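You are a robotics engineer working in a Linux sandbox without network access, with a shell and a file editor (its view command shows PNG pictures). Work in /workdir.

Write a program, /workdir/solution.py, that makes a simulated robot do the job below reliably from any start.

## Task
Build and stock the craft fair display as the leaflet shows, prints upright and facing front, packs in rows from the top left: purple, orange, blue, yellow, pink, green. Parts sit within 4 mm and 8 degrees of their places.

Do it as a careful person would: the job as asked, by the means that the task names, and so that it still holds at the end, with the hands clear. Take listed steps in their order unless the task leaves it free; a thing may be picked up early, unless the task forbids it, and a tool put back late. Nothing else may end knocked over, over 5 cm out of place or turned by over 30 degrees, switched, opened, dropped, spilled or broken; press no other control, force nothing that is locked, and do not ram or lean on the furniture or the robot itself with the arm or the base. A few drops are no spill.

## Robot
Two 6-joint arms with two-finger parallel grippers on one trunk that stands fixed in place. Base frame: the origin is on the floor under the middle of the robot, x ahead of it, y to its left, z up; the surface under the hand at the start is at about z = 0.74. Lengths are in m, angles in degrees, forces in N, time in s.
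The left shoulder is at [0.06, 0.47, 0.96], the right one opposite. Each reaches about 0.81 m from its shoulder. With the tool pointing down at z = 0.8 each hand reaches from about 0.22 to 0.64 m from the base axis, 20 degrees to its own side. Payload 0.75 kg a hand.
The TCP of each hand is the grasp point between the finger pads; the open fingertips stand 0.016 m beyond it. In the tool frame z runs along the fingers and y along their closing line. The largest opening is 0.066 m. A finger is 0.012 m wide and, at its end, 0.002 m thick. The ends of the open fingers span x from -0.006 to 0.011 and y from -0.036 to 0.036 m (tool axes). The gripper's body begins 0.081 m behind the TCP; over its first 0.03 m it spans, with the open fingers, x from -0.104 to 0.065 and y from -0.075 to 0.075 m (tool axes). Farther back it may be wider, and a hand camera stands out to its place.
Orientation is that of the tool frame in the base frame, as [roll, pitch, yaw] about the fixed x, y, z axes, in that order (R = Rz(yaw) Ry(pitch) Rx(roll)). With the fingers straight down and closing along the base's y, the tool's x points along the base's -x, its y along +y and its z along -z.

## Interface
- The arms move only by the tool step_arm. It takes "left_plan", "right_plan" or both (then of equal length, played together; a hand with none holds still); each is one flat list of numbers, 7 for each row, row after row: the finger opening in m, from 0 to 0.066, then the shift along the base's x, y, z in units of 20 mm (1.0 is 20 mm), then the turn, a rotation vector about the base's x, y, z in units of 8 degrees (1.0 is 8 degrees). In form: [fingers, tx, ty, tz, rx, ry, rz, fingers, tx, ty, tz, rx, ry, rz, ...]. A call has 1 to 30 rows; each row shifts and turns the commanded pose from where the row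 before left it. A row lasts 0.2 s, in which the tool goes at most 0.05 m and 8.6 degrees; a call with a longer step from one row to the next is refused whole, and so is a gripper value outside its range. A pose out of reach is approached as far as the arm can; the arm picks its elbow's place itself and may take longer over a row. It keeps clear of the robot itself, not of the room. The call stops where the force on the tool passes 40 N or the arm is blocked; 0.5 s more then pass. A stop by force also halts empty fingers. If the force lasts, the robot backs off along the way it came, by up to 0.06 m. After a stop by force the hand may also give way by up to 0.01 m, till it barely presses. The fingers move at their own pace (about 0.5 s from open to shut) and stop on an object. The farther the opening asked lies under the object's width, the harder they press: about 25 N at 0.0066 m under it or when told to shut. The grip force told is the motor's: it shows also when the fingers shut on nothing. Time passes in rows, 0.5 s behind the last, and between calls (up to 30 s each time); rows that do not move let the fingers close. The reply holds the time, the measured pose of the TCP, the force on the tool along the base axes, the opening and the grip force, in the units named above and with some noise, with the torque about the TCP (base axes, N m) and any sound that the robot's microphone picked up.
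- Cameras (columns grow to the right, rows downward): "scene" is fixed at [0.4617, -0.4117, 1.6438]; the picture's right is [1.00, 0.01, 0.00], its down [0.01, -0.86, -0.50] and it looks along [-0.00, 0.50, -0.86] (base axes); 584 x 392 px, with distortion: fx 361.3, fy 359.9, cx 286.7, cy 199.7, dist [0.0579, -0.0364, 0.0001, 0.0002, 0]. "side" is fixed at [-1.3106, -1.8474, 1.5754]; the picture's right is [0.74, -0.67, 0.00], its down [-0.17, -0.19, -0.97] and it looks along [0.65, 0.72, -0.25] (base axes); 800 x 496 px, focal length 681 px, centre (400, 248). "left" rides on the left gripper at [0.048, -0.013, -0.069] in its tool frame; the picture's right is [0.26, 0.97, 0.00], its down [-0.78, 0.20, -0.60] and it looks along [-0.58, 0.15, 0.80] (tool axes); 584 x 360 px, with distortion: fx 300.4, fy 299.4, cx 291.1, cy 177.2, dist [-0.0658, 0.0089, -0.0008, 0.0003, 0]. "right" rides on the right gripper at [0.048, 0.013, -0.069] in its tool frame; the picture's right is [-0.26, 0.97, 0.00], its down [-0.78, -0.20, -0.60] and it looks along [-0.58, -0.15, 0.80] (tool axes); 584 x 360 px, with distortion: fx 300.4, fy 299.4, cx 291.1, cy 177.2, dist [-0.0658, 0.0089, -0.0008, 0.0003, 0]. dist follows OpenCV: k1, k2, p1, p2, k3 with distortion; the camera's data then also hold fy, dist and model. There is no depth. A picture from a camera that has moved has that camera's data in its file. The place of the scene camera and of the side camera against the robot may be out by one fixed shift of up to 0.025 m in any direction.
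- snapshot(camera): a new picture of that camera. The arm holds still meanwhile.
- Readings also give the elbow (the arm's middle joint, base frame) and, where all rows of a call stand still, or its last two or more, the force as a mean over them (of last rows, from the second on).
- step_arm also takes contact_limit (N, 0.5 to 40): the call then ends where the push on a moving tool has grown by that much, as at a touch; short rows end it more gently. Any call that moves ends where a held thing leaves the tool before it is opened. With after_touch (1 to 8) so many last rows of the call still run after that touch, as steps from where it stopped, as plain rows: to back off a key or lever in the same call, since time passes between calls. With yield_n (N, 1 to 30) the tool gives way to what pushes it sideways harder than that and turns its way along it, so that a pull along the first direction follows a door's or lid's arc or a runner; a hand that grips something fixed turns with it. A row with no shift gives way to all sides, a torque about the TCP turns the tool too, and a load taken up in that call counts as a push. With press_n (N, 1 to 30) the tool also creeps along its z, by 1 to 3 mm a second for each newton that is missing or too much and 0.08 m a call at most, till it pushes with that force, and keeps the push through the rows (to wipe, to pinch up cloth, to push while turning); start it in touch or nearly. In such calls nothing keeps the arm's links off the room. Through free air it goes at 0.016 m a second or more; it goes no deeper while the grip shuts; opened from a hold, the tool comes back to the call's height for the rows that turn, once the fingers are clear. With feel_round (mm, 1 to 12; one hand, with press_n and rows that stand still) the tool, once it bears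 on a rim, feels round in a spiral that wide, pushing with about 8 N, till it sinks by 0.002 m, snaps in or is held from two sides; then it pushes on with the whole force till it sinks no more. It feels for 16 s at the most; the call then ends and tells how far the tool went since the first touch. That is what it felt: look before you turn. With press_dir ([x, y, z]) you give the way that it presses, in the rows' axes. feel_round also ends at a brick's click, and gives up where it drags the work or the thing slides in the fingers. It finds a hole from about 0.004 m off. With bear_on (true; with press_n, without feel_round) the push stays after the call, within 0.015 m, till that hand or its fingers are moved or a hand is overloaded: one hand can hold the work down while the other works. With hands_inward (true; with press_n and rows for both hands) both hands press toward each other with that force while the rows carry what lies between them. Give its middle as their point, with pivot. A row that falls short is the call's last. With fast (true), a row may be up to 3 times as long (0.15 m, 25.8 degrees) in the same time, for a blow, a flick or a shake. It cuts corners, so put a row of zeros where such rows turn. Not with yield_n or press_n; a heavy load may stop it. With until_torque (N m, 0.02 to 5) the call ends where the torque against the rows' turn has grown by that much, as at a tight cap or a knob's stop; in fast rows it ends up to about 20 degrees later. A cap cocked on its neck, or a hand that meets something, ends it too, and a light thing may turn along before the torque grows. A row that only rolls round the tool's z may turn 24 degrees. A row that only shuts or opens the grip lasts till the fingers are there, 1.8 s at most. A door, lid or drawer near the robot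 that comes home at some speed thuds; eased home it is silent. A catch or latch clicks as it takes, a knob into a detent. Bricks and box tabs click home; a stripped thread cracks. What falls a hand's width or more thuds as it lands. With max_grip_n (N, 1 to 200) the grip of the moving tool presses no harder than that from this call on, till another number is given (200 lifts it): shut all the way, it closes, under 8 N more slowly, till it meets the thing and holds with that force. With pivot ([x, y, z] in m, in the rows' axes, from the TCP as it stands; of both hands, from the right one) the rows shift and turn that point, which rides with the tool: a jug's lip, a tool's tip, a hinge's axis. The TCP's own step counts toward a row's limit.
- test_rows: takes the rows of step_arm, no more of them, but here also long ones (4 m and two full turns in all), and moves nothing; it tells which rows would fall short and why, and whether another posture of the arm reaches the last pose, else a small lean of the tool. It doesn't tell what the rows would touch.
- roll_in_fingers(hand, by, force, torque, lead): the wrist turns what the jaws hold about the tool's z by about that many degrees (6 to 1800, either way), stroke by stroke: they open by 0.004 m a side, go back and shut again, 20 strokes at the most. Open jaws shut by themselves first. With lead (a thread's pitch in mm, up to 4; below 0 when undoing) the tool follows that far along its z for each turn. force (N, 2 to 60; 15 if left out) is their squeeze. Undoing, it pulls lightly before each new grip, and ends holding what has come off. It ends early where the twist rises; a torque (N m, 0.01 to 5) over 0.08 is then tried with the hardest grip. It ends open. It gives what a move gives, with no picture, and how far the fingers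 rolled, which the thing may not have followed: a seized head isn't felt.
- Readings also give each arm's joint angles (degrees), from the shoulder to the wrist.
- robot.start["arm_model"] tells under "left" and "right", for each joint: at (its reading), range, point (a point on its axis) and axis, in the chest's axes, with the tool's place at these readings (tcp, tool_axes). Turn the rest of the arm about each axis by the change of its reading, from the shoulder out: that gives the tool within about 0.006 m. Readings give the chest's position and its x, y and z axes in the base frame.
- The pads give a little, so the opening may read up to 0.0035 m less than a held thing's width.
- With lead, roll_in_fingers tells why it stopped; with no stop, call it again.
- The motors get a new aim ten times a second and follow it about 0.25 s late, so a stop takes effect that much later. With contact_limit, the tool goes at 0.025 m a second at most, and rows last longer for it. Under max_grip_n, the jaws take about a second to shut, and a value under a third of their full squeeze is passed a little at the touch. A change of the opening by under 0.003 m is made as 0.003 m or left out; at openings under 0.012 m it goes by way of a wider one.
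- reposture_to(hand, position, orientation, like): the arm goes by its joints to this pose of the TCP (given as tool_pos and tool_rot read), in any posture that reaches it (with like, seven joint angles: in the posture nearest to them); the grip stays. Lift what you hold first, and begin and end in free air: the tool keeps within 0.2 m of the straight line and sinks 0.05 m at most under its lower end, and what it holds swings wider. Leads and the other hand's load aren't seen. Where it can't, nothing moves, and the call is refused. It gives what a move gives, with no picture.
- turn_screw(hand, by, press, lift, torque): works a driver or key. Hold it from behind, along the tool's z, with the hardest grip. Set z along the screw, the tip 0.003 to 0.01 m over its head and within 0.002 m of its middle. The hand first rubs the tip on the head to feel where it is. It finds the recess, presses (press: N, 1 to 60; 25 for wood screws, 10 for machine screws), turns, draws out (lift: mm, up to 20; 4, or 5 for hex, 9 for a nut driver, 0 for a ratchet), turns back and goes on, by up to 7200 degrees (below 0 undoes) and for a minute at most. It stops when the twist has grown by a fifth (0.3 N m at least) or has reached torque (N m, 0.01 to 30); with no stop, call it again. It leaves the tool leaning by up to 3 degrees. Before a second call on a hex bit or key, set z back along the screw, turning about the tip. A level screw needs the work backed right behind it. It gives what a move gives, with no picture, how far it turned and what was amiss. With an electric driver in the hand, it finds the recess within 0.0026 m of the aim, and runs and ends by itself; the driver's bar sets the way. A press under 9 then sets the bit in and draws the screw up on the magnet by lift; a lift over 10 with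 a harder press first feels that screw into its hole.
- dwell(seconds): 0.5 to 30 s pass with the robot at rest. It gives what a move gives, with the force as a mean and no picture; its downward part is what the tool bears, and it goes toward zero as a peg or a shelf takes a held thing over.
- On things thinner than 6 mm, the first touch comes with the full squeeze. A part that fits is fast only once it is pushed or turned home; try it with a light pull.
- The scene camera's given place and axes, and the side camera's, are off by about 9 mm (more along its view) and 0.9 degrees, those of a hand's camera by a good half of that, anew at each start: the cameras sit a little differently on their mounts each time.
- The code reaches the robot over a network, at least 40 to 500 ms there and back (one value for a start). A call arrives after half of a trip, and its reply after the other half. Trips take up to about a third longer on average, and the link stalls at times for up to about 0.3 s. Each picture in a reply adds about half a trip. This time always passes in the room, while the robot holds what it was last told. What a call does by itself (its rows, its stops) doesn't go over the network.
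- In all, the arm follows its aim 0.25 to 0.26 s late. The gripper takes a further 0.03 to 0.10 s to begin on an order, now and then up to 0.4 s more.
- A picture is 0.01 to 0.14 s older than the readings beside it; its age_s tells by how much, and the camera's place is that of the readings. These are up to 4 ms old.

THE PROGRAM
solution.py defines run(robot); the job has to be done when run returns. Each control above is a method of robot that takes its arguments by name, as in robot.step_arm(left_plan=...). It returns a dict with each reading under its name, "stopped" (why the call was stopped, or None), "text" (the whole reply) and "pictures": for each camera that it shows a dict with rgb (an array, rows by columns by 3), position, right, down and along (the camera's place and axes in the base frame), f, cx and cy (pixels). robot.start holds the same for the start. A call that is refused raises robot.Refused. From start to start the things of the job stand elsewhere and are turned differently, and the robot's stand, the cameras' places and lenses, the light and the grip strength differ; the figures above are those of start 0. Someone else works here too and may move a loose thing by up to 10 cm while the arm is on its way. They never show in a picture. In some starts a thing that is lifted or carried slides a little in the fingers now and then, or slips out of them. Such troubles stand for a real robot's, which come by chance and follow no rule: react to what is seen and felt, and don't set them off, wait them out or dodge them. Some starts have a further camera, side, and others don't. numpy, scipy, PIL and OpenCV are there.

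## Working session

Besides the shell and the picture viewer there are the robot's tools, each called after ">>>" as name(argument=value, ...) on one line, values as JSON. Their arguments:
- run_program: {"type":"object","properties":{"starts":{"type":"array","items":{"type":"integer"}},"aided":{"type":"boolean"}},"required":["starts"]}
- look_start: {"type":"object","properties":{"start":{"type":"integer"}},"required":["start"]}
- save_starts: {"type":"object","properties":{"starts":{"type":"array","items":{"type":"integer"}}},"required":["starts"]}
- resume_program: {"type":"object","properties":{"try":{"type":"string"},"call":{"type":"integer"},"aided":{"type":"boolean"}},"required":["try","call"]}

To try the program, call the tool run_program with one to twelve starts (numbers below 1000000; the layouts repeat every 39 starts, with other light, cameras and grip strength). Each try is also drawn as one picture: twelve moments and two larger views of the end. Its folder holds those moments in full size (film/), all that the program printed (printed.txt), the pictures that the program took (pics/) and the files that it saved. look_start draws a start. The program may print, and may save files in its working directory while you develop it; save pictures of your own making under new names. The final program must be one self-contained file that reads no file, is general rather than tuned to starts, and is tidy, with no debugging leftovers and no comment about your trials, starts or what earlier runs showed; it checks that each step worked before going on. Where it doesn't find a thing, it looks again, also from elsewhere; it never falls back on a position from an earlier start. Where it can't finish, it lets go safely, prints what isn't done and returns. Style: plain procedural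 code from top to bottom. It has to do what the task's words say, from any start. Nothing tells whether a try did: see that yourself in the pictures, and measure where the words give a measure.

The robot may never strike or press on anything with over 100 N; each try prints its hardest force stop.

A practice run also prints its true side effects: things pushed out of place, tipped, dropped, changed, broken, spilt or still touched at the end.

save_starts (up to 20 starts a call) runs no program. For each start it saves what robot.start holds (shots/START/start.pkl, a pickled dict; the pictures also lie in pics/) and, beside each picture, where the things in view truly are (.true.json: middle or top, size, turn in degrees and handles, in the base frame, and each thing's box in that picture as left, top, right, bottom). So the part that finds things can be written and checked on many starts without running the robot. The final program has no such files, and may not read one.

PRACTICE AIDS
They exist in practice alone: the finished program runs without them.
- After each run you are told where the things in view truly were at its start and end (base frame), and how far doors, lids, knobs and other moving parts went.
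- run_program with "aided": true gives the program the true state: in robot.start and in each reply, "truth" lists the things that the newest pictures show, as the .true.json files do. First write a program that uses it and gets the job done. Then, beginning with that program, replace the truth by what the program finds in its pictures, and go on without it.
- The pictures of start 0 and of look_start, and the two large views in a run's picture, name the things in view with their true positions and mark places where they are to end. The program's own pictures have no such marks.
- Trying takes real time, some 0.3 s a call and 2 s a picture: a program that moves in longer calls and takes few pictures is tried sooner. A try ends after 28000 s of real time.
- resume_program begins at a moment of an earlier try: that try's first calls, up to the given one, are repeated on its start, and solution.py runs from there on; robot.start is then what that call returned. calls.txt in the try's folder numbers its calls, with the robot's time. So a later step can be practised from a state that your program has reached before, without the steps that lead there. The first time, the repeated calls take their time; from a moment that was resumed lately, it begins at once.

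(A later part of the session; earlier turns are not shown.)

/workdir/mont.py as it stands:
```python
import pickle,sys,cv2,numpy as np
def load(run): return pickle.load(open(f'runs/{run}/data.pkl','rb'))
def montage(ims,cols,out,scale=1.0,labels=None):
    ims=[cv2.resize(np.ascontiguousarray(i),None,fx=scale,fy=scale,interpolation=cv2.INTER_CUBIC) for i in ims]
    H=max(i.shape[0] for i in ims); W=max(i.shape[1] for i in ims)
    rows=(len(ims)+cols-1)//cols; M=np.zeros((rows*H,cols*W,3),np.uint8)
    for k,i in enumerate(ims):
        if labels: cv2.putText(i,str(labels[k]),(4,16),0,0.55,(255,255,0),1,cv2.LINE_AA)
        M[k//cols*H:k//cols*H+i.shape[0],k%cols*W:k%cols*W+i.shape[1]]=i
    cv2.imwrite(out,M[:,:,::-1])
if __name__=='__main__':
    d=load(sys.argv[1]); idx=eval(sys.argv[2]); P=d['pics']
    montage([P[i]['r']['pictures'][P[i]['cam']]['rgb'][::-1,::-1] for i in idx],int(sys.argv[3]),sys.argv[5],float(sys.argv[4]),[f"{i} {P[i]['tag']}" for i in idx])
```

```bash
cd /workdir && cat src/40_fit.py && cat dev.py
```

```text
# ---------------------------------------------------------------- fitting shapes to pictures
# A node is a frame with a Gaussian prior. A view has a chain of nodes that leads to its camera,
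# and items: shapes, each with the chain of nodes that leads to it.

def node(T, sigma=None, cov=None):
    if sigma is not None:
        cov = np.diag(np.square(np.asarray(sigma, float)))
    return Bag(T=T.copy(), T0=T.copy(), cov=cov, post=cov)


def spread(mm, degrees):
    return [mm] * 3 + [degrees] * 3


def chain_frame(chain):
    T = np.eye(4)
    for n in chain:
        T = T @ n.T
    return T


def item(shape, chain, name=''):
    return Bag(shape=shape, chain=list(chain), name=name)


def make_view(picture, chain):
    lens = (picture['f'], picture.get('fy', picture['f']), picture['cx'], picture['cy'],
            np.array(picture.get('dist', np.zeros(5)), float))
    return Bag(rgb=np.asarray(picture['rgb'], np.float32), lens=lens, chain=list(chain), items=[])


def project(view, points):
    """Pixels of points that are given in the camera's frame."""
    fx, fy, cx, cy, (k1, k2, p1, p2, k3) = view.lens
    x, y = (points[..., i] / np.maximum(points[..., 2], 1.0) for i in (0, 1))
    r2 = np.minimum(x * x + y * y, 2.0)
    k = 1 + r2 * (k1 + r2 * (k2 + r2 * k3))
    return np.stack([fx * (x * k + 2 * p1 * x * y + p2 * (r2 + 2 * x * x)) + cx,
                     fy * (y * k + p1 * (r2 + 2 * y * y) + 2 * p2 * x * y) + cy], -1)


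def pixel_rays(view, pixels):
    fx, fy, cx, cy, dist = view.lens
    K = np.array([[fx, 0, cx], [0, fy, cy], [0, 0, 1]])
    xy = cv2.undistortPoints(np.asarray(pixels, float).reshape(-1, 1, 2), K, dist).reshape(-1, 2)
    return np.c_[xy, np.ones(len(xy))]


def in_picture(view, pixels, margin=3):
    h, w = view.rgb.shape[:2]
    return ((pixels >= margin) & (pixels <= np.array([w, h]) - 1 - margin)).all(-1)


def colours_at(view, pixels):
    pixels = pixels.astype(np.float32)
    return cv2.remap(view.rgb, pixels[..., 0], pixels[..., 1], cv2.INTER_LINEAR, borderMode=cv2.BORDER_REPLICATE)


def cast(view, rays, skip=()):
    """The first item that each ray of the camera meets: its t and its number (-1 for none)."""
    camera = chain_frame(view.chain)
    first, which = np.full(len(rays), np.inf), np.full(len(rays), -1)
    for k, it in enumerate(view.items):
        if it.name not in skip:
            T = inv(chain_frame(it.chain)) @ camera
            t = ray_hits(it.shape, T[:3, 3], rays @ T[:3, :3].T)
            which[t < first] = k
            first = np.minimum(first, t)
    return first, which


def edge_samples(view, chosen, step):
    """Points on the visible edges of the chosen items, about step pixels apart, in the camera's frame."""
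    to_camera = inv(chain_frame(view.chain))
    rows = []
    for k in chosen:
        s, T = view.items[k].shape, to_camera @ chain_frame(view.items[k].chain)
        sight = unit(inv(T)[:3, 3] - s.p)
        f1, f2 = (sight * s.n1).sum(1), (sight * s.n2).sum(1)
        seen = np.select([s.rule == 0, s.rule == 1], [np.maximum(f1, f2) > 0.03, f1 > 0.03], (f1 > 0.03) & (f2 < 0))
        p = put(T, s.p)
        i = np.flatnonzero(seen & (p[:, 2] > 15) & in_picture(view, project(view, p)))
        along = s.along[i] @ T[:3, :3].T
        run = project(view, p[i] + along * 0.05) - project(view, p[i] - along * 0.05)
        scale = np.linalg.norm(run, axis=1) * 10
        keep = (np.diff(np.floor(np.cumsum(scale * SPACING) / step), prepend=0) > 0) & (s.end[i] * scale > 1.5)
        i, run = i[keep], unit(run[keep])
        rows.append(np.c_[p[i], put(T, s.p[i] + s.lift[i]), s.dark[i] @ T[:3, :3].T, run[:, 1], -run[:, 0],
                          np.full(len(i), k), i, (f1[i] > 0) & (f2[i] > 0)])
    rows = np.vstack(rows)
    p, probe, dark, normal = rows[:, :3], rows[:, 3:6], rows[:, 6:9], rows[:, 9:11]
    own = rows[:, 11].astype(int)
    aside = np.c_[normal, np.zeros(len(p))] * probe[:, 2:] * 2.5 / view.lens[0]
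    t, which = cast(view, np.vstack([probe, p + aside, p - aside]))
    t, which = t.reshape(3, -1), which.reshape(3, -1)
    covered = (t[1:] < 0.97) & (which[1:] != own)
    keep = (t[0] > 0.999) & ~covered.any(0)
    tones = np.array([it.shape.tone for it in view.items] + [MIXED])[which]
    polarity = np.where(tones[1] * tones[2] < 0, tones[1], 0)
    towards_dark = ((project(view, p + 0.1 * dark) - project(view, p)) * normal).sum(1)
    polarity = np.where(np.abs(dark).sum(1) > 0, -np.sign(towards_dark), polarity)
    return Bag(p=p[keep], normal=normal[keep], item=own[keep], sample=rows[keep, 12].astype(int),
               crease=rows[keep, 13] > 0, polarity=polarity[keep], pixel=project(view, p[keep]))


def edge_candidates(view, s, reach, count):
    """The strongest steps in colour across each sample: their offsets in pixels, and their weights."""
    offsets = np.arange(-reach - 1.5, reach + 1.6, 0.5)
    line = s.pixel[:, None] + offsets[:, None] * s.normal[:, None]
    run = np.c_[-s.normal[:, 1], s.normal[:, 0]][:, None]
    strips = [colours_at(view, line + k * run) for k in (-2, -1, 0, 1, 2)]
    profile = sum(strips) / 5
    rise = profile[:, 3:] - profile[:, :-3]
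    size = np.sqrt((rise ** 2).mean(2))
    slant = np.sqrt(((strips[3] + strips[4] - strips[0] - strips[1]) ** 2).mean(2))[:, 1:-2] / 4
    before, middle, after = size[:, :-2], size[:, 1:-1], size[:, 2:]
    contrast = middle / (4 + 0.035 * profile[:, 2:-3].mean(2))
    weight = np.clip(contrast - 0.6, 0, None) ** 2
    weight = weight / (weight + 2) / (1 + (slant[:, 1:-1] / (0.45 * middle + 1)) ** 4)
    weight *= (middle >= before) & (middle > after) & in_picture(view, line[:, 2:-3], 2)
    weight *= np.where(rise[:, 1:-1].sum(2) * s.polarity[:, None] < 0, 0.03, 1)
    weight *= 0.4 + 0.6 * middle / (cv2.dilate(middle, np.ones((1, 13))) + 1e-6)
    fine = 0.25 * (before - after) / np.minimum(before - 2 * middle + after, -1e-6)
    best = np.argsort(-weight, 1)[:, :count]
    where = offsets[2:-3] + 0.25 + np.clip(fine, -0.25, 0.25)
    return np.take_along_axis(where, best, 1), np.take_along_axis(weight, best, 1)


def edge_pull(view, s):
    """How far each sample moves along its normal, in pixels, for each mm along the camera's axes."""
    nudge = 0.05 * np.eye(3)[:, None]
    return ((project(view, s.p + nudge) - project(view, s.p - nudge)) * s.normal).sum(2).T * 10


def edge_jacobian(view, s, free):
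    """How far each sample moves along its normal, in pixels, for each motion of each free node."""
    pull = edge_pull(view, s)
    to_camera = inv(chain_frame(view.chain))
    J = np.zeros((len(s.p), 6 * len(free)))
    chains = [(view.chain, np.ones(len(s.p), bool), -1)]
    chains += [(view.items[k].chain, s.item == k, 1) for k in np.unique(s.item)]
    for chain, rows, sign in chains:
        T = to_camera
        for n in chain:
            T = T @ n.T
            for j in [j for j, f in enumerate(free) if f is n]:
                J[rows, 6 * j:6 * j + 3] += sign * pull[rows] @ T[:3, :3]
                lever = np.cross(s.p[rows] - T[:3, 3], pull[rows])
                J[rows, 6 * j + 3:6 * j + 6] += sign * np.radians(lever @ T[:3, :3])
    return J


def moves_with(view, it, free):
    return any(any(n is f for n in it.chain) != any(n is f for n in view.chain) for f in free)


def measure(views, free, names, cov, step, most):
    """Look for the edges of the named items (all, without names) as far as cov lets them stray."""
    parts = []
    for v, view in enumerate(views):
        chosen = [k for k, it in enumerate(view.items)
                  if len(it.shape.p) and (names is None or it.name in names) and moves_with(view, it, free)]
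        s = edge_samples(view, chosen, step) if chosen else None
        if s is None or not len(s.p):
            continue
        J = edge_jacobian(view, s, free)
        stray = np.sqrt(((J @ cov) * J).sum(1))
        reach = int(np.clip(3 * np.percentile(stray, 90) + 2.5, 3, 70))
        where, weight = edge_candidates(view, s, reach, most)
        parts.append((J, where, weight, stray, np.array([view.items[k].name for k in s.item]), s.crease,
                      np.full(len(J), v), s.pixel, s.normal, s.sample))
    if not parts:
        return None
    fields = ('J', 'where', 'weight', 'stray', 'name', 'crease', 'view', 'pixel', 'normal', 'sample')
    return Bag(**{f: np.concatenate(column) for f, column in zip(fields, zip(*parts))})


EDGE_NOISE = 1.2


def settle(m, starts, mean, info, widths):
    """Pull each start toward the edge candidates, ever more narrowly. Gives the results and their scores."""
    d, J = starts.copy(), m.J
    outer = (J[:, :, None] * J[:, None, :]).reshape(len(J), -1) if len(d) > 1 else None
    for width in widths:
        miss = (m.where[None] - (d @ J.T)[:, :, None]).astype(np.float32)
        like = m.weight * np.exp(-0.5 * (miss / width) ** 2)
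        total = like.sum(2) + 0.12
        trust = np.where(m.crease, 0.5, 1) / max(EDGE_NOISE, 2 * width) ** 2
        w, pull = like.sum(2) / total * trust, (like * miss).sum(2) / total * trust
        A = info + ((w @ outer).reshape(len(d), *info.shape) if len(d) > 1 else ((J.T * w) @ J)[None])
        d = d + np.linalg.solve(A, (pull @ J + (mean - d) @ info)[..., None])[..., 0]
    score = np.log(total / 0.12).sum(1) - 1.5 * (((d - mean) @ info) * (d - mean)).sum(1)
    return d, score, A, like.sum(2)


def fit(views, free, names=None, tries=40, rounds=3):
    """Move the free nodes until the items' edges lie on the edges in the pictures.
    With tries, the whole of the priors is searched first. Gives the last measurement, or None."""
    size = 6 * len(free)
    prior = np.zeros((size, size))
    for j, n in enumerate(free):
        prior[6 * j:6 * j + 6, 6 * j:6 * j + 6] = n.cov
    info, rng, m = np.linalg.inv(prior), np.random.default_rng(0), None
    for k in range(rounds):
        mean = np.concatenate([to_six(inv(n.T) @ n.T0) for n in free])
        wide = k == 0 and tries > 0
        m = measure(views, free, names, prior if wide else 0 * prior, 7 if wide else 4, 5 if wide else 2)
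        if m is None:
            return None
        if wide:
            starts = mean + rng.standard_normal((tries, size)) @ np.linalg.cholesky(prior).T
            starts[0] = 0
            top = np.clip(np.median(m.stray) * 0.5, 1.5, 8)
            d, score, A, like = settle(m, starts, mean, info, np.geomspace(top, 0.8, 10))
        else:
            d, score, A, like = settle(m, np.zeros((1, size)), mean, info,
                                       [1.5, 1.2, 1, 0.8, 0.6] if k < rounds - 1 else [0.8, 0.6, 0.5, 0.5, 0.5])
        best = np.argmax(score)
        m.cov, m.score, m.found = np.linalg.inv(A[best]), score[best], like[best] > 0.1
        for j, n in enumerate(free):
            n.T = n.T @ from_six(d[best, 6 * j:6 * j + 6])
            n.post = m.cov[6 * j:6 * j + 6, 6 * j:6 * j + 6]
    return m

import pickle,json,time,glob,sys
import numpy as np
np.set_printoptions(precision=2,suppress=True,linewidth=200)
def src(*names):
    return ''.join(open(f).read() for n in names for f in sorted(glob.glob(f'/workdir/src/{n}*.py')))
from mont import montage,load
def draw(view,scale=2,names=None,crop=None,flip=True):
    im=cv2.resize(np.clip(view.rgb,0,255).astype(np.uint8),None,fx=scale,fy=scale,interpolation=cv2.INTER_CUBIC)
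    ch=[k for k,it in enumerate(view.items) if len(it.shape.p) and (names is None or it.name in names)]
    s=edge_samples(view,ch,3)
    if len(s.p):
        wh,we=edge_candidates(view,s,3,2); ok=(we*np.exp(-.5*(wh/.5)**2)).sum(1)>.1
        for p,o in zip(s.pixel,ok):
            x,y=((p+.5)*scale-.5); cv2.circle(im,(int(x*16),int(y*16)),14,(0,255,0) if o else (255,0,0),-1,cv2.LINE_AA,4)
    if flip: im=im[::-1,::-1]
    if crop: im=im[int(crop[1]*scale):int(crop[3]*scale),int(crop[0]*scale):int(crop[2]*scale)]
    return np.ascontiguousarray(im)
def camT(p): 
    U,_,V=np.linalg.svd(np.c_[p['right'],p['down'],p['along']]); return frame(np.array(p['position'])*1000,U@V)
def rectify(view,origin,u,v,w,h,res):
    a,b=np.meshgrid(np.arange(w*res)/res,np.arange(h*res)/res)
    P=np.array(origin)+a[...,None]*np.array(u)+b[...,None]*np.array(v)
    pc=put(inv(chain_frame(view.chain)),P); px=project(view,pc).astype(np.float32)
    im=cv2.remap(view.rgb,px[...,0],px[...,1],cv2.INTER_CUBIC); im[pc[...,2]<10]=0
    return np.clip(im,0,255).astype(np.uint8)
def ticks(im,u0,du,v0,dv,res,stepmm=10):
    im=np.ascontiguousarray(im);H,W=im.shape[:2]
    for k in range(-1000,1000,stepmm):
        x=(k-u0)/du*res
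        if 0<=x<W: 
            cv2.putText(im,str(k),(int(x)+2,12),0,.38,(255,255,0),1)
            for j in range(-1000,1000,stepmm):
                y=(j-v0)/dv*res
                if 0<=y<H: cv2.drawMarker(im,(int(round(x)),int(round(y))),(0,255,255),cv2.MARKER_CROSS,5,1)
        y=(k-v0)/dv*res
        if 0<=y<H: cv2.putText(im,str(k),(2,int(y)-2),0,.38,(255,255,0),1)
    return im
```

```bash
cd /workdir && cat lib0.py kin0.py e5.py && cat m5.py m6.py | head -250
```

```text
import numpy as np, cv2, pickle, time
from scipy.spatial.transform import Rotation as Rot
np.set_printoptions(precision=4, suppress=True, linewidth=200)
DOWN = np.diag([-1.0, 1.0, -1.0])
def rz(d): return Rot.from_euler('z', d, degrees=True).as_matrix()
def ry(d): return Rot.from_euler('y', d, degrees=True).as_matrix()
def rx(d): return Rot.from_euler('x', d, degrees=True).as_matrix()
class S: pass
def pose(r, h):
    return np.array(r[h+'_tool_pos'], float), Rot.from_euler('xyz', r[h+'_tool_rot'], degrees=True).as_matrix()
def init(robot):
    S.robot=robot; S.r=robot.start; S.cmd={h:pose(robot.start,h) for h in ('left','right')}; S.w={'left':0.066,'right':0.066}; S.log=[]; S.pics=[]
def rows_to(h,p,R,w,step=0.03,astep=7.0):
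    p0,R0=S.cmd[h]
    d=np.array(p)-p0; rv=Rot.from_matrix(R@R0.T).as_rotvec(degrees=True)
    n=int(max(1,np.ceil(np.linalg.norm(d)/step),np.ceil(np.linalg.norm(rv)/astep)))
    return [[w,*(d/n/0.02),*(rv/n/8)] for _ in range(n)]
def go(h,p,R=None,w=None,step=0.03,still=1,verbose=True,**kw):
    if R is None: R=S.cmd[h][1]
    if w is None: w=S.w[h]
    rows=rows_to(h,p,R,w,step)+[[w,0,0,0,0,0,0]]*still
    while rows:
        r=S.robot.step_arm(**{h+'_plan':[float(x) for row in rows[:30] for x in row]},**kw); rows=rows[30:]
        if r['stopped']: break
    S.r=r; S.cmd[h]=(np.array(p,float),R); S.w[h]=w
    pm,Rm=pose(r,h)
    S.log.append({k:v for k,v in r.items() if k!='pictures'}|{'cmd':S.cmd[h],'hand':h})
    if verbose: print(h,'go',np.array(p),'err mm',np.round((pm-p)*1000,1),'deg',np.round(Rot.from_matrix(Rm@R.T).as_rotvec(degrees=True),1),'F',r[h+'_ft_force'],'w',r[h+'_width'],'q',r[h+'_joint angles'],'stop',r['stopped'],list(r.get('pictures',{})),'t',r['clock'])
    return r
def snap(c,tag=''):
    r=S.robot.snapshot(camera=c)
    S.pics.append({'cam':c,'tag':tag,'r':r})
    return r
def save():
    pickle.dump({'log':S.log,'pics':S.pics,'start':S.robot.start},open('data.pkl','wb'))
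SH={'left':np.array([0.06,0.47,0.96]),'right':np.array([0.06,-0.47,0.96])}
SG={'left':-1.0,'right':1.0}
LO=np.array([-175,-104,2,-175,-105,-175.]); HI=np.array([175,70,178,175,126,175.])
def fk(h,q):
    s=SG[h]; R=rz(s*q[0])@ry(q[1]); e=SH[h]+R@[0.0595,0,0.3]; R=R@ry(q[2]); w=e+R@[0,0,0.3]
    R=R@rz(s*q[3])@ry(q[4])@rz(s*q[5])
    return w+R[:,2]*0.1998,R,e,w
def ik(h,p,R,flip=False):
    s=SG[h]; w=np.array(p)-R[:,2]*0.1998-SH[h]
    a=np.degrees(np.arctan2(w[1],w[0])); r=np.hypot(w[0],w[1]); d=np.linalg.norm(w); L=np.hypot(.0595,.3); o=np.degrees(np.arctan2(.0595,.3))
    c=(d*d-L*L-.09)/(2*L*.3)
    if abs(c)>1: return None
    b=np.degrees(np.arccos(c))
    q2=np.degrees(np.arctan2(r,w[2]))-np.degrees(np.arctan2(.3*np.sin(np.radians(b)),L+.3*c))-o; q3=b+o
    M=(rz(a)@ry(q2+q3)).T@R
    q5=np.degrees(np.arccos(np.clip(M[2,2],-1,1))); q4=np.degrees(np.arctan2(M[1,2],M[0,2])); q6=np.degrees(np.arctan2(M[2,1],-M[2,0]))
    if flip: q5=-q5; q4=(q4+360)%360-180; q6=(q6+360)%360-180
    q=np.array([s*a,q2,q3,s*q4,q5,s*q6])
    return q if (q>LO).all() and (q<HI).all() else None
def qof(r,h): return np.delete(np.array(r[h+'_joint angles'],float),2)
def cam_in_tool(h):
    s=SG[h]; al=np.array([-.048,-.013*s,.069]); al=np.array([-0.577,-0.155*s,0.802]); al/=np.linalg.norm(al)
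    ri=np.array([-0.259*s,0.966,0]); ri-=al*(ri@al); ri/=np.linalg.norm(ri)
    return np.array([.048,.013*s,-.069]),np.c_[ri,np.cross(al,ri),al]
def view(h,target,dist,az,el,zmin=0.0):
    al=np.array([np.cos(np.radians(el))*np.cos(np.radians(az)),np.cos(np.radians(el))*np.sin(np.radians(az)),-np.sin(np.radians(el))])
    tc,Rc=cam_in_tool(h); C=np.array(target)-al*dist; best=None
    x=np.cross(al,[0.3,0.1,1.]); x/=np.linalg.norm(x)
    for roll in range(0,360,10):
        Rw=np.c_[x,np.cross(al,x),al]@rz(roll); R=Rw@Rc.T; p=C-R@tc; q=ik(h,p,R)
        if q is None or q[2]<30 or q[4]<20 or q[4]>115 or abs(q[3])>110 or abs(q[5])>160 or q[1]>65: continue
        pts=np.array([[x_,y_,z_] for x_ in(-.104,.065) for y_ in(-.075,.075) for z_ in(-.081,-.12)]+[[0,.036,.016],[0,-.036,.016]])@R.T+p
        if pts[:,2].min()<zmin: continue
        c=abs(q[3])*.5+abs(q[5]-q[0])*.5+abs(q[4]-70)*.3
        if best is None or c<best[0]: best=(c,q)
    return None if best is None else best[1]
def goq(h,q,w=None,still=2):
    if w is None: w=S.w[h]
    q0=qof(S.r,h); p0,R0=pose(S.r,h); rows=[]
    n=int(np.ceil(np.abs(q-q0).max()/3.5))+1
    for i in range(1,n+1):
        p,R,_,_=fk(h,q0+(q-q0)*i/n); rv=Rot.from_matrix(R@R0.T).as_rotvec(degrees=True); k=int(max(np.linalg.norm(rv)//8.3,np.linalg.norm(p-p0)//.048))+1
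        rows+=[[w,*((p-p0)/.02/k),*(rv/8/k)]]*k; p0,R0=p,R
    rows+=[[w,0,0,0,0,0,0]]*still
    while rows:
        r=S.robot.step_arm(**{h+'_plan':[float(x) for row in rows[:30] for x in row]}); rows=rows[30:]
        if r['stopped']: break
    S.r=r; S.cmd[h]=(p,R); S.w[h]=w; pm,Rm=pose(r,h)
    S.log.append({k:v for k,v in r.items() if k!='pictures'}|{'cmd':S.cmd[h],'hand':h})
    pass
    return r
def qcmd(h,q,n=1,still=1):
    p0,R0=S.cmd[h]; rows=[]; q0=S.q[h]
    for i in range(1,n+1):
        p,R,_,_=fk(h,q0+(q-q0)*i/n); rows.append([0.066,*((p-p0)/.02),*(Rot.from_matrix(R@R0.T).as_rotvec(degrees=True)/8)]); p0,R0=p,R
    rows+=[[0.066,0,0,0,0,0,0]]*still
    r=S.robot.step_arm(**{h+'_plan':[float(x) for row in rows for x in row]}); S.r=r; S.cmd[h]=(p,R); S.q[h]=q.copy()
    S.log.append({'h':h,'qc':q.copy(),'q':qof(r,h),'pose':pose(r,h),'F':r[h+'_ft_force'],'M':r[h+'_moment'],'n':n,'t':r['clock']})
def run(robot):
    init(robot); S.q={h:ik(h,*S.cmd[h]) for h in S.cmd}
    qcmd('right',np.array([0,-10,100,0,90,0.]),25)
    for h,q0 in (('left',np.array([28,35,65,30,70,20.])),('right',np.array([30,10,100,-20,50,40.]))):
        qcmd(h,q0-4,25); qcmd(h,q0,5); q=q0.copy()
        for d,n in ((0.1,15),(-0.2,28),(0.2,28)):
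            for i in range(n): q=q+d; qcmd(h,q,still=0)
        for d,n in ((-6,4),(6,4),(-6,8),(6,8),(-6,24),(6,24)):
            q=q+d; qcmd(h,q,n,still=0); qcmd(h,q,still=2)
        qcmd(h,np.array([0,-10,100,0,90,0.]),25)
    save()
exec(open('m3.py').read().split('if __name__')[0]); exec(open('ba.py').read())
def finger(p,s):
    p=Bag(**p); m=np.array([1,s,1.])
    A,B,Bo,Ao=np.array([(p.xa,p.y0,p.zt),(p.xb,p.y0,p.zt),(p.xb,p.y0+p.t,p.zt),(p.xa,p.y0+p.t,p.zt)])*m
    A2,B2,Bo2,Ao2=np.array([(p.xa2,p.yi,-36),(p.xb2,p.yi,-36),(p.xb3,p.yo,-36),(p.xa2,p.yo,-36)])*m
    yin=lambda z:p.y0+(p.yi-p.y0)*(p.zt-z)/(p.zt+36)
    C,C1,C2=np.array([(p.xc,yin(p.zc),p.zc),(p.xc1,yin(-30),-30),(p.xc2,yin(-30),-30)])*m
    inner=np.array([0,-1,-0.08])*m; outer=np.array([0,1,0.33])*m; near=np.array([1,0,0.25]); far=np.array([-1,0,0.33])
    E=[edge(A,B,inner,Z),edge(A,A2,inner,far),edge(Bo,Bo2,near,outer),edge(B,B2,inner,near)]
    sol=[np.array([A,B,Bo,Ao,A2,B2,Bo2,Ao2]),np.vstack([[A2,B2,Bo2,Ao2],corners((-26,27),(4,24),(-46,-60))*m])]
    return make_shape(sol,E,DARK)
build=lambda p:{'f+':finger(p,1),'f-':finger(p,-1)}
par=dict(xa=-1.8,xb=8.2,zt=15.,y0=0.2,t=1.7,xa2=-19,xb2=18.3,xb3=18.6,yi=4.8,yo=23,xc=0.,zc=-3.,xc1=-9,xc2=9)
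sig={k:8 for k in par if k not in ("xc","zc","xc1","xc2")}
if __name__=='__main__':
    d=load('007_start0'); P=d['pics']; sh=build(par)
    mounts={h:node(given_mount(d['start'],h),[3,3,6,.35,.35,.35]) for h in('left','right')}
    def fview(pic,mount,w):
        v=make_view(pic,[mount]); v.items=[kitem(sh,'f+',[node(frame(Y*w/2))]),kitem(sh,'f-',[node(frame(-Y*w/2))])]; return v
    V=[fview(P[i]['r']['pictures'][P[i]['cam']],mounts[P[i]['cam']],[66.1,50.1,33.9,17.9][i%5]) for i in (0,1,2,3,5,6,7,8)]
    fit(V[:4],[mounts['left']],tries=200); fit(V[4:],[mounts['right']],tries=200)
    bundle(V,list(mounts.values()),build,par,sig,10,reach=(8,6,4,3,2,1.5,1))
    sh=build(par); free=list(mounts.values()); V2=[]
    for s in range(1,39):
        dd=pickle.load(open(f'shots/{s}/start.pkl','rb'))
        for h in mounts:
            n=node(given_mount(dd,h),[3,3,6,.35,.35,.35]); v=fview(dd['pictures'][h],n,dd[h+'_width']*1000); m=fit([v],[n],tries=200)
            if m.found.mean()>.5: V2.append(v); free.append(n)
    print(len(V2))
    bundle(V+V2,free,build,par,sig,7,reach=(2,1.5,1))
    D=np.array([to_six(n.T@inv(n.T0)) for n in free]); D=np.array([to_six(inv(n.T0)@n.T) for n in free]); print(D.mean(0),D.std(0),np.abs(D).max(0)); print(D[:2])
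    pickle.dump((par,{h:n.T for h,n in mounts.items()}),open('finger.pkl','wb'))
    for v in V+V2: v.rgb=255*(v.rgb/255)**.6
    montage([draw(v,1) for v in (V[0],V[3],V[4],V[7],V2[16],V2[21])],3,'v/a.png')
exec(open('m5.py').read().rsplit('if __name__',1)[0])
fpar,MT=pickle.load(open('finger.pkl','rb')); FS=build(fpar)
def box(x,y,z,tone,extra=[]): return make_shape([corners(x,y,z)],box_edges(x,y,z)+extra,tone)
pm=lambda c,h:(c-h,c+h)
def build(P):
    p=Bag(**P); S={}
    S['mat']=make_shape([corners((-190,130),(-435,435),(-8,-.4))],[e for e in box_edges((p.mx0,p.mx1),(-p.my,p.my),(-8,p.mz)) if e[2]>-4 and e[5]>-4],DARK)
    S['base']=box((-p.bx,p.bx),(-p.by,p.by),(0,p.bz),LIGHT,slot_edges(pm(p.sx,p.sl),pm(p.sy,p.sw),p.bz,p.sc)+slot_edges(pm(p.sx,p.sl),pm(-p.sy,p.sw),p.bz,p.sc)+slot_edges(pm(p.tx,p.tw),pm(p.ty,p.tl),p.bz,p.sc)+slot_edges(pm(p.px,p.pw),pm(p.py,p.pw),p.bz,p.sc))
    S['hp']=box(pm(0,p.hpx),pm(0,p.hpy),(0,p.hpz),LIGHT); S['ht']=box(pm(0,p.htx),pm(0,p.hty),(0,p.htz),LIGHT); S['hs']=box(pm(0,p.hsx),pm(0,p.hsy),(0,p.hsz),LIGHT)
    S['hr']=box((p.hr0,p.hr1),pm(0,p.hry),(0,p.hrz),LIGHT)
    S['pack']=box(pm(0,p.kx),pm(0,p.ky),(2,p.kz),MIXED,[edge((-p.kx,-p.ky,z),(-p.kx,p.ky,z),-X,-X,dark=Z*s) for z,s in((p.kb0,1),(p.kb1,-1))])
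    S['sign']=box((-2,2),(-110,110),(2,p.gz),DARK); S['tag']=box((-1.5,1.5),(-22.5,22.5),(2,p.az),LIGHT,[edge((-1.5,-22.5,p.ab),(-1.5,22.5,p.ab),-X,-X,dark=Z)])
    nb=[(-110,0)]+[q for c in(-p.ny,p.ny) for q in[(c-p.nw-p.nc,0),(c-p.nw,p.nc),(c-p.nw,p.nd),(c+p.nw,p.nd),(c+p.nw,p.nc),(c+p.nw+p.nc,0)]]+[(110,0),(110,p.fz),(-110,p.fz)]
    S['shelf']=make_shape([corners((-10,10),(-110,110),(0,p.fz))],prism_edges(nb,0,-p.fx,p.fx)+slot_edges(pm(0,p.fw),pm(p.fy,p.fl),p.fz,p.fc)+slot_edges(pm(0,p.fw),pm(-p.fy,p.fl),p.fz,p.fc),LIGHT)
    pr=[(p.x0,p.z0),(p.x1,p.z0),(p.x1,p.zt),(p.gx+p.gw+p.gc,p.zt),(p.gx+p.gw,p.zt-p.gc),(p.gx+p.gw,p.gb),(p.gx-p.gw,p.gb),(p.gx-p.gw,p.zt-p.gc),(p.gx-p.gw-p.gc,p.zt),(p.xt,p.zt)]
    for k in (2,1,0):
        x=p.s0+k*p.sd; z=p.h0+k*p.hd
        pr+=[(x+p.ww,z+p.rh),(x+p.ww,z),(x-p.ww,z),(x-p.ww,z+p.lh-p.lc),(x-p.ww-p.lc,z+p.lh),((x-p.lf) if k else p.x0,z+p.lh)]
    sol=[corners((-54.5,86.5),(-3,3),(15,26)),corners((-54.5,-45),(-3,3),(26,36)),corners((-19,86.5),(-3,3),(26,50)),corners((-18,-7),(-3,3),(50,60)),corners((19,86.5),(-3,3),(50,74)),corners((20,31),(-3,3),(74,84)),
         np.array([(x,y,z) for y in(-3,3) for x,z in[(54,74),(86.5,74),(86.5,140),(61,140)]]),corners((64,72),(-3,3),(140,163)),corners((78,86.5),(-3,3),(140,163))]
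    S['side']=make_shape(sol,prism_edges(pr,1,-p.th,p.th),LIGHT)
    S['table']=make_shape([corners((-220,500),(-520,520),(-30,-8))],[],LIGHT)
    return S
par=dict(mz=0.4,mx0=-190,mx1=130,my=435,bx=76,by=170,bz=14,sx=0,sl=45.5,sy=85,sw=3.5,sc=1.5,tx=-48,tw=2,ty=141,tl=23,px=-43,py=-142.5,pw=18,hpx=11,hpy=37,hpz=14,htx=10.5,hty=29.5,htz=14,hsx=11,hsy=117,hsz=16,hr0=-57,hr1=87,hry=14,hrz=14,
 kx=2,ky=30,kz=64,kb0=49,kb1=61.5,gz=66,az=62,ab=56,ny=85,nw=3.6,nc=1.2,nd=5,fx=10,fz=22,fw=2.6,fy=39,fl=31,fc=1.5,x0=-54.5,x1=86.5,z0=14,zt=164,gx=75,gw=2.5,gc=2,gb=140,xt=64,s0=-33,sd=38,h0=26,hd=24,ww=10.5,rh=12,lh=10,lc=2,lf=23.5,th=3)
sig={k:1.5 for k in par}
for k in('bx','by','bz','x0','x1','th','fx','fz'): sig[k]=.02
sig['x0']=sig['x1']=.5
O=np.array([495,106,748.])
def scene(sh,free):
    def at(*p,yaw=0,s=None):
        n=node(frame(p,turn(Z,yaw)),s)
        if s: free.append(n)
        return [n]
    I=[kitem(sh,'mat',[]),kitem(sh,'base',at(0,0,0,s=[.3,.3,.01,.01,.01,.1])),kitem(sh,'table',[])]
    for x in (-115,-20,75):
        for y in (-315,-393): I+=[kitem(sh,'pack',at(x,y,0,s=[.4,.4,.01,.05,.5,.3])),kitem(sh,'hp',at(x,y,0))]
    I+=[kitem(sh,'sign',at(85,310,0,s=[.4,.4,.01,.05,.5,.1])),kitem(sh,'hs',at(85,310,0)),kitem(sh,'tag',at(-130,130,0,s=[.4,.4,.01,.05,.5,.3])),kitem(sh,'ht',at(-130,130,0))]
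    for y in(-205,-253): I+=[kitem(sh,'side',at(0,y,0,s=[.1,.3,.01,.4,.05,.2])),kitem(sh,'hr',at(0,y,0))]
    for x,y,a in [(-163,290,-7),(-60,312,0),(112,250,0)]: I.append(kitem(sh,'shelf',at(x,y,0,yaw=a,s=[.5,.5,.01,.01,.01,.5])))
    return I
if __name__=='__main__':
    P=load('006_start0')['pics']; C,fm=pickle.load(open('cams1.pkl','rb')); sh=build(par); free=[]; I=scene(sh,free); nb=len(free); V=[]
    for i,(p,T) in enumerate(zip(P,C)):
        h=p['cam']; pic=p['r']['pictures'][h]
        if i in(4,12): T=shifted(camT(pic),-O)@from_six(np.array([3.5,0,-2,1,-2.5 if i==4 else -.3,.8]))
        n=node(T@inv(MT[h]),spread(3,1)); v=make_view(pic,[n,node(MT[h])]); v.items=I+[kitem(FS,'f+',[n,node(frame(Y*33))]),kitem(FS,'f-',[n,node(frame(-Y*33))])]
        fit([v],[n],tries=100); V.append(v); free.append(n)
    names=set(sh)
    bundle(V,free,build,par,sig,6,names=names,reach=(3,2,1.5,1),lens=True)
    pickle.dump(([v.chain[0].T for v in V],par),open('cams2.pkl','wb'))
    montage([draw(V[i],2,names) for i in (6,4,10,27)],2,'v/a.png',0.75)
```

View /workdir/start0/pics/000_scene.png

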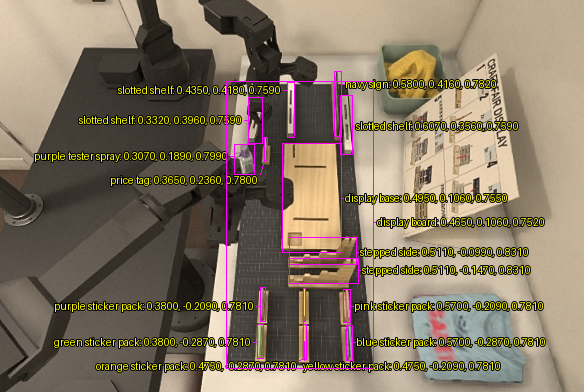

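```bash
cd /workdir && cat > a1.py <<'E'
import pickle,numpy as np
np.set_printoptions(precision=2,suppress=True,linewidth=220)
L=pickle.load(open('runs/009_start3/data.pkl','rb'))['log']
print(len(L))
for i,e in enumerate(L):
    if e['h']=='left' and (i<22 and i%3==0 or 22<=i<75 and i%2==0 or i>=74): print(i,e['h'][0],e['n'],e['qc'],e['q']-e['qc'],e['F'],round(e['t'],1))
E
python a1.py; cat ba.py m3.py | head -60
```

```text
173
3 l 1 [28.1 35.1 65.1 30.1 70.1 20.1] [-0.3 -0.4  0.5  0.6 -0.1 -0.5] [-2.0, 1.0, 0.2] 14.6
6 l 1 [28.4 35.4 65.4 30.4 70.4 20.4] [-0.4 -0.6  0.8  0.3 -0.4 -0.6] [0.8, -0.7, 1.3] 17.3
9 l 1 [28.7 35.7 65.7 30.7 70.7 20.7] [-0.4 -0.7  1.2  0.4 -0.5 -0.4] [0.5, -0.5, 0.4] 19.9
12 l 1 [29. 36. 66. 31. 71. 21.] [-0.3 -0.8  1.2  0.4 -0.6 -0.2] [-1.0, 1.3, 1.3] 22.6
15 l 1 [29.3 36.3 66.3 31.3 71.3 21.3] [-0.4 -1.   1.3  0.4 -0.7 -0.2] [-0.5, 1.2, 1.8] 25.3
18 l 1 [29.3 36.3 66.3 31.3 71.3 21.3] [-0.2 -0.8  1.4  0.5 -0.6 -0.1] [-3.3, 0.4, 0.4] 28.0
21 l 1 [28.7 35.7 65.7 30.7 70.7 20.7] [-0.1 -0.2  1.5  0.7 -0.2 -0.1] [-3.6, 1.8, -1.2] 30.6
22 l 1 [28.5 35.5 65.5 30.5 70.5 20.5] [-0.3  0.1  1.   0.8  0.  -0.2] [-4.4, 2.6, -1.3] 31.5
24 l 1 [28.1 35.1 65.1 30.1 70.1 20.1] [-0.1  0.4  1.2  0.6 -0.3 -0.1] [6.0, -3.2, -0.5] 33.3
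26 l 1 [27.7 34.7 64.7 29.7 69.7 19.7] [-0.   0.8  1.2  0.6 -0.3  0.2] [5.5, -3.0, -1.7] 35.1
28 l 1 [27.3 34.3 64.3 29.3 69.3 19.3] [-0.   1.1  1.4  0.6 -0.3  0.2] [1.6, 0.1, -4.3] 36.8
30 l 1 [26.9 33.9 63.9 28.9 68.9 18.9] [-0.1  1.2  1.   0.6  0.   0.2] [1.1, -0.7, -3.4] 38.5
32 l 1 [26.5 33.5 63.5 28.5 68.5 18.5] [-0.1  0.9  1.2  0.6  0.  -0. ] [5.0, -2.9, -1.3] 40.3
34 l 1 [26.1 33.1 63.1 28.1 68.1 18.1] [-0.2  1.   1.1  0.6 -0.1 -0.2] [5.7, -2.3, -1.9] 42.2
36 l 1 [25.7 32.7 62.7 27.7 67.7 17.7] [-0.2  1.3  0.6  0.7  0.4 -0. ] [4.9, -1.8, -2.8] 44.0
38 l 1 [25.3 32.3 62.3 27.3 67.3 17.3] [-0.1  1.4  0.8  0.7  0.3 -0.1] [3.0, -0.7, -3.5] 45.8
40 l 1 [24.9 31.9 61.9 26.9 66.9 16.9] [-0.   1.4  0.8  0.6  0.3  0.1] [1.6, -0.6, -3.6] 47.5
42 l 1 [24.5 31.5 61.5 26.5 66.5 16.5] [-0.1  1.4  0.9  0.7  0.4  0.1] [2.9, -1.8, -1.7] 49.3
44 l 1 [24.1 31.1 61.1 26.1 66.1 16.1] [-0.2  1.3  0.9  0.7  0.  -0.1] [1.0, -0.6, -3.9] 51.1
46 l 1 [24.1 31.1 61.1 26.1 66.1 16.1] [-0.4  1.1  0.6  0.6 -0.2 -0.3] [7.5, -3.0, 0.0] 52.8
48 l 1 [24.5 31.5 61.5 26.5 66.5 16.5] [-0.3  0.7  0.9  0.4 -0.6 -0.2] [10.1, -3.2, 1.4] 54.6
50 l 1 [24.9 31.9 61.9 26.9 66.9 16.9] [-0.3  0.2  0.8  0.5 -0.5 -0.2] [1.4, -0.6, -0.5] 56.4
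52 l 1 [25.3 32.3 62.3 27.3 67.3 17.3] [-0.4 -0.2  1.2  0.8 -0.6 -0.5] [4.7, -1.8, 1.2] 58.3
54 l 1 [25.7 32.7 62.7 27.7 67.7 17.7] [-0.3 -0.6  1.1  0.4 -0.6 -0.3] [2.7, -1.0, 1.8] 60.1
56 l 1 [26.1 33.1 63.1 28.1 68.1 18.1] [-0.4 -0.6  0.9  0.5 -0.4 -0.3] [-3.0, 0.9, 0.4] 61.9
58 l 1 [26.5 33.5 63.5 28.5 68.5 18.5] [-0.4 -0.7  0.9  0.6 -0.6 -0.3] [0.2, 0.7, 2.3] 63.7
60 l 1 [26.9 33.9 63.9 28.9 68.9 18.9] [-0.3 -0.7  0.8  0.3 -0.4 -0.3] [-1.0, 2.2, 1.2] 65.5
62 l 1 [27.3 34.3 64.3 29.3 69.3 19.3] [-0.4 -1.   1.4  0.5 -0.8 -0.4] [-0.6, 0.5, 0.5] 67.5
64 l 1 [27.7 34.7 64.7 29.7 69.7 19.7] [-0.3 -0.7  1.   0.4 -0.6 -0.4] [-3.0, 1.3, 0.2] 69.3
66 l 1 [28.1 35.1 65.1 30.1 70.1 20.1] [-0.2 -0.7  0.9  0.4 -0.4 -0.1] [-4.3, 2.6, -0.2] 71.1
68 l 1 [28.5 35.5 65.5 30.5 70.5 20.5] [-0.4 -0.7  0.8  0.5 -0.6 -0.4] [-0.1, -0.3, 1.5] 72.8
70 l 1 [28.9 35.9 65.9 30.9 70.9 20.9] [-0.4 -0.9  1.   0.5 -0.6 -0.3] [-0.5, 0.1, 1.8] 74.8
72 l 1 [29.3 36.3 66.3 31.3 71.3 21.3] [-0.4 -1.   1.5  0.4 -0.7 -0.3] [-4.2, 2.6, 0.3] 76.8
74 l 4 [23.5 30.5 60.5 25.5 65.5 15.5] [-0.   1.   1.5  0.7 -0.2 -0.1] [4.9, -1.6, -2.8] 79.2
75 l 1 [23.5 30.5 60.5 25.5 65.5 15.5] [-0.   0.9  1.5  0.7 -0.5 -0.1] [5.1, -2.5, -0.8] 80.6
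76 l 4 [29.5 36.5 66.5 31.5 71.5 21.5] [-0.  -0.7  0.6  0.3 -0.5 -0.2] [-0.4, -1.0, 1.5] 82.1
77 l 1 [29.5 36.5 66.5 31.5 71.5 21.5] [-0.  -0.6  0.6  0.4 -0.4 -0.2] [-0.5, 0.9, 2.0] 83.4
78 l 8 [23.5 30.5 60.5 25.5 65.5 15.5] [-0.3  1.4  1.   0.9 -0.2 -0.1] [7.0, -2.1, -0.8] 85.9
79 l 1 [23.5 30.5 60.5 25.5 65.5 15.5] [-0.3  1.2  1.   0.9 -0.3 -0.1] [7.9, -3.4, 1.2] 87.2
80 l 8 [29.5 36.5 66.5 31.5 71.5 21.5] [-0.2 -0.6  0.4  0.2 -0.7 -0.1] [-0.8, 0.1, 1.9] 89.5
81 l 1 [29.5 36.5 66.5 31.5 71.5 21.5] [-0.2 -0.5  0.6  0.2 -0.7 -0.1] [0.2, -0.7, 1.4] 90.9
82 l 24 [23.5 30.5 60.5 25.5 65.5 15.5] [-0.1  1.2  1.3  0.7  0.  -0.1] [3.7, -0.8, -2.0] 96.4
83 l 1 [23.5 30.5 60.5 25.5 65.5 15.5] [-0.1  1.1  1.2  0.7  0.  -0.1] [2.6, -1.4, -2.0] 97.7
84 l 24 [29.5 36.5 66.5 31.5 71.5 21.5] [-0.3 -0.7  0.7  0.3 -0.3 -0.1] [-1.7, 1.1, 0.7] 103.2
85 l 1 [29.5 36.5 66.5 31.5 71.5 21.5] [-0.3 -0.7  0.7  0.3 -0.3 -0.1] [-2.8, 1.5, 0.7] 104.5
86 l 25 [  0. -10. 100.   0.  90.   0.] [-0.6  0.6 -1.   1.2  1.  -0.5] [5.4, -0.7, 1.5] 110.3
_ms=make_shape
def make_shape(solids,edges,tone):
    s=_ms(solids,edges,tone); s.E=np.array(edges).reshape(-1,19); return s
def bundle(views,free,build,par,sig,iters=6,names=None,reach=(4,3,2,1.5,1,1),lens=False):
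    keys=list(sig); p0=dict(par)
    for itn in range(iters):
        sh=build(par); dE={}
        for k in keys:
            s2=build({**par,k:par[k]+0.01}); dE[k]={n:(s2[n].E[:,:6]-sh[n].E[:,:6])/0.01 for n in sh}
        n6=6*len(free); N=n6+len(keys)+(3 if lens else 0); A=np.zeros((N,N)); b=np.zeros(N); res=[]; tot=0
        width=reach[min(itn,len(reach)-1)]*.5
        for v in views:
            for it in v.items:
                if it.key in sh: it.shape=sh[it.key]
            ch=[k for k,it in enumerate(v.items) if len(it.shape.p) and (names is None or it.name in names)]
            s=edge_samples(v,ch,3)
            if not len(s.p): continue
            J=np.zeros((len(s.p),N)); J[:,:n6]=edge_jacobian(v,s,free)
            pull=edge_pull(v,s)
            for k in np.unique(s.item):
                it=v.items[k]; r=np.flatnonzero(s.item==k)
                if it.key not in sh: continue
                R=(inv(chain_frame(v.chain))@chain_frame(it.chain))[:3,:3]; e=it.shape.index[s.sample[r]]; E=it.shape.E[e]
                sh_=(np.linalg.norm(it.shape.p[s.sample[r]]-E[:,:3],axis=1)/np.linalg.norm(E[:,3:6]-E[:,:3],axis=1))[:,None]
                for j,key in enumerate(keys):
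                    d=dE[key][it.key][e]; J[r,n6+j]=((pull[r]@R)*((1-sh_)*d[:,:3]+sh_*d[:,3:])).sum(1)
            if lens:
                rel=s.pixel-v.lens[2:4]; J[:,-3]=(rel*s.normal).sum(1)/300; J[:,-2]=(rel*s.normal).sum(1)*(rel**2).sum(1)/300**2/100; J[:,-1]=s.polarity
            wh,we=edge_candidates(v,s,int(3*width+2),3); like=we*np.exp(-.5*(wh/width)**2); t=like.sum(1)+.12
            w=like.sum(1)/t*np.where(s.crease,.5,1); pl=(like*wh).sum(1)/t*np.where(s.crease,.5,1)
            A+=(J.T*w)@J/.5**2; b+=J.T@pl/.5**2; ok=like.sum(1)>.1; res.append((pl/(w+1e-9))[ok]); tot+=len(ok)
        for j,n in enumerate(free):
            I=np.linalg.inv(n.cov); A[6*j:6*j+6,6*j:6*j+6]+=I; b[6*j:6*j+6]+=I@to_six(inv(n.T)@n.T0)
        for j,k in enumerate(keys): A[n6+j,n6+j]+=1/sig[k]**2; b[n6+j]+=(p0[k]-par[k])/sig[k]**2
        if lens: A[-3:,-3:]+=np.eye(3)*1e-2
        d=np.linalg.solve(A,b)
        if lens:
            print('lens df,dk1*100,bias',d[-3:]); d=np.r_[np.linalg.solve(A[:-3,:-3],b[:-3]),0,0,0]
        for j,n in enumerate(free): n.T=n.T@from_six(d[6*j:6*j+6])
        for j,k in enumerate(keys): par[k]+=d[n6+j]
        res=np.concatenate(res)
    sd=np.sqrt(np.diag(np.linalg.inv(A)))[n6:]
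    print('found',round(len(res)/tot,2),'rms',res.std().round(3)); print(', '.join(f'{k}={par[k]:.2f}±{s:.2f}' for k,s in zip(keys,sd)))
    sh=build(par)
    for v in views:
        for it in v.items:
            if it.key in sh: it.shape=sh[it.key]
    return par
def kitem(sh,key,chain,name=None):
    it=item(sh[key],chain,name or key); it.key=key; return it
exec(open('dev.py').read()); exec(src('10','20','40'))
from scipy.optimize import least_squares
def given_mount(d,h):
    m=d['arm_model'][h]; U,_,V=np.linalg.svd(np.array(m['tool_axes']).T)
    T=frame(np.array(m['tcp'])*1000+[0,0,960],U@V); return inv(T)@camT(d['pictures'][h])
if __name__=='__main__':
  M={h:[] for h in('left','right')}
  for s in range(39):
    d=pickle.load(open(f'shots/{s}/start.pkl','rb'))
    for h in M: M[h].append(to_six(given_mount(d,h)))
```

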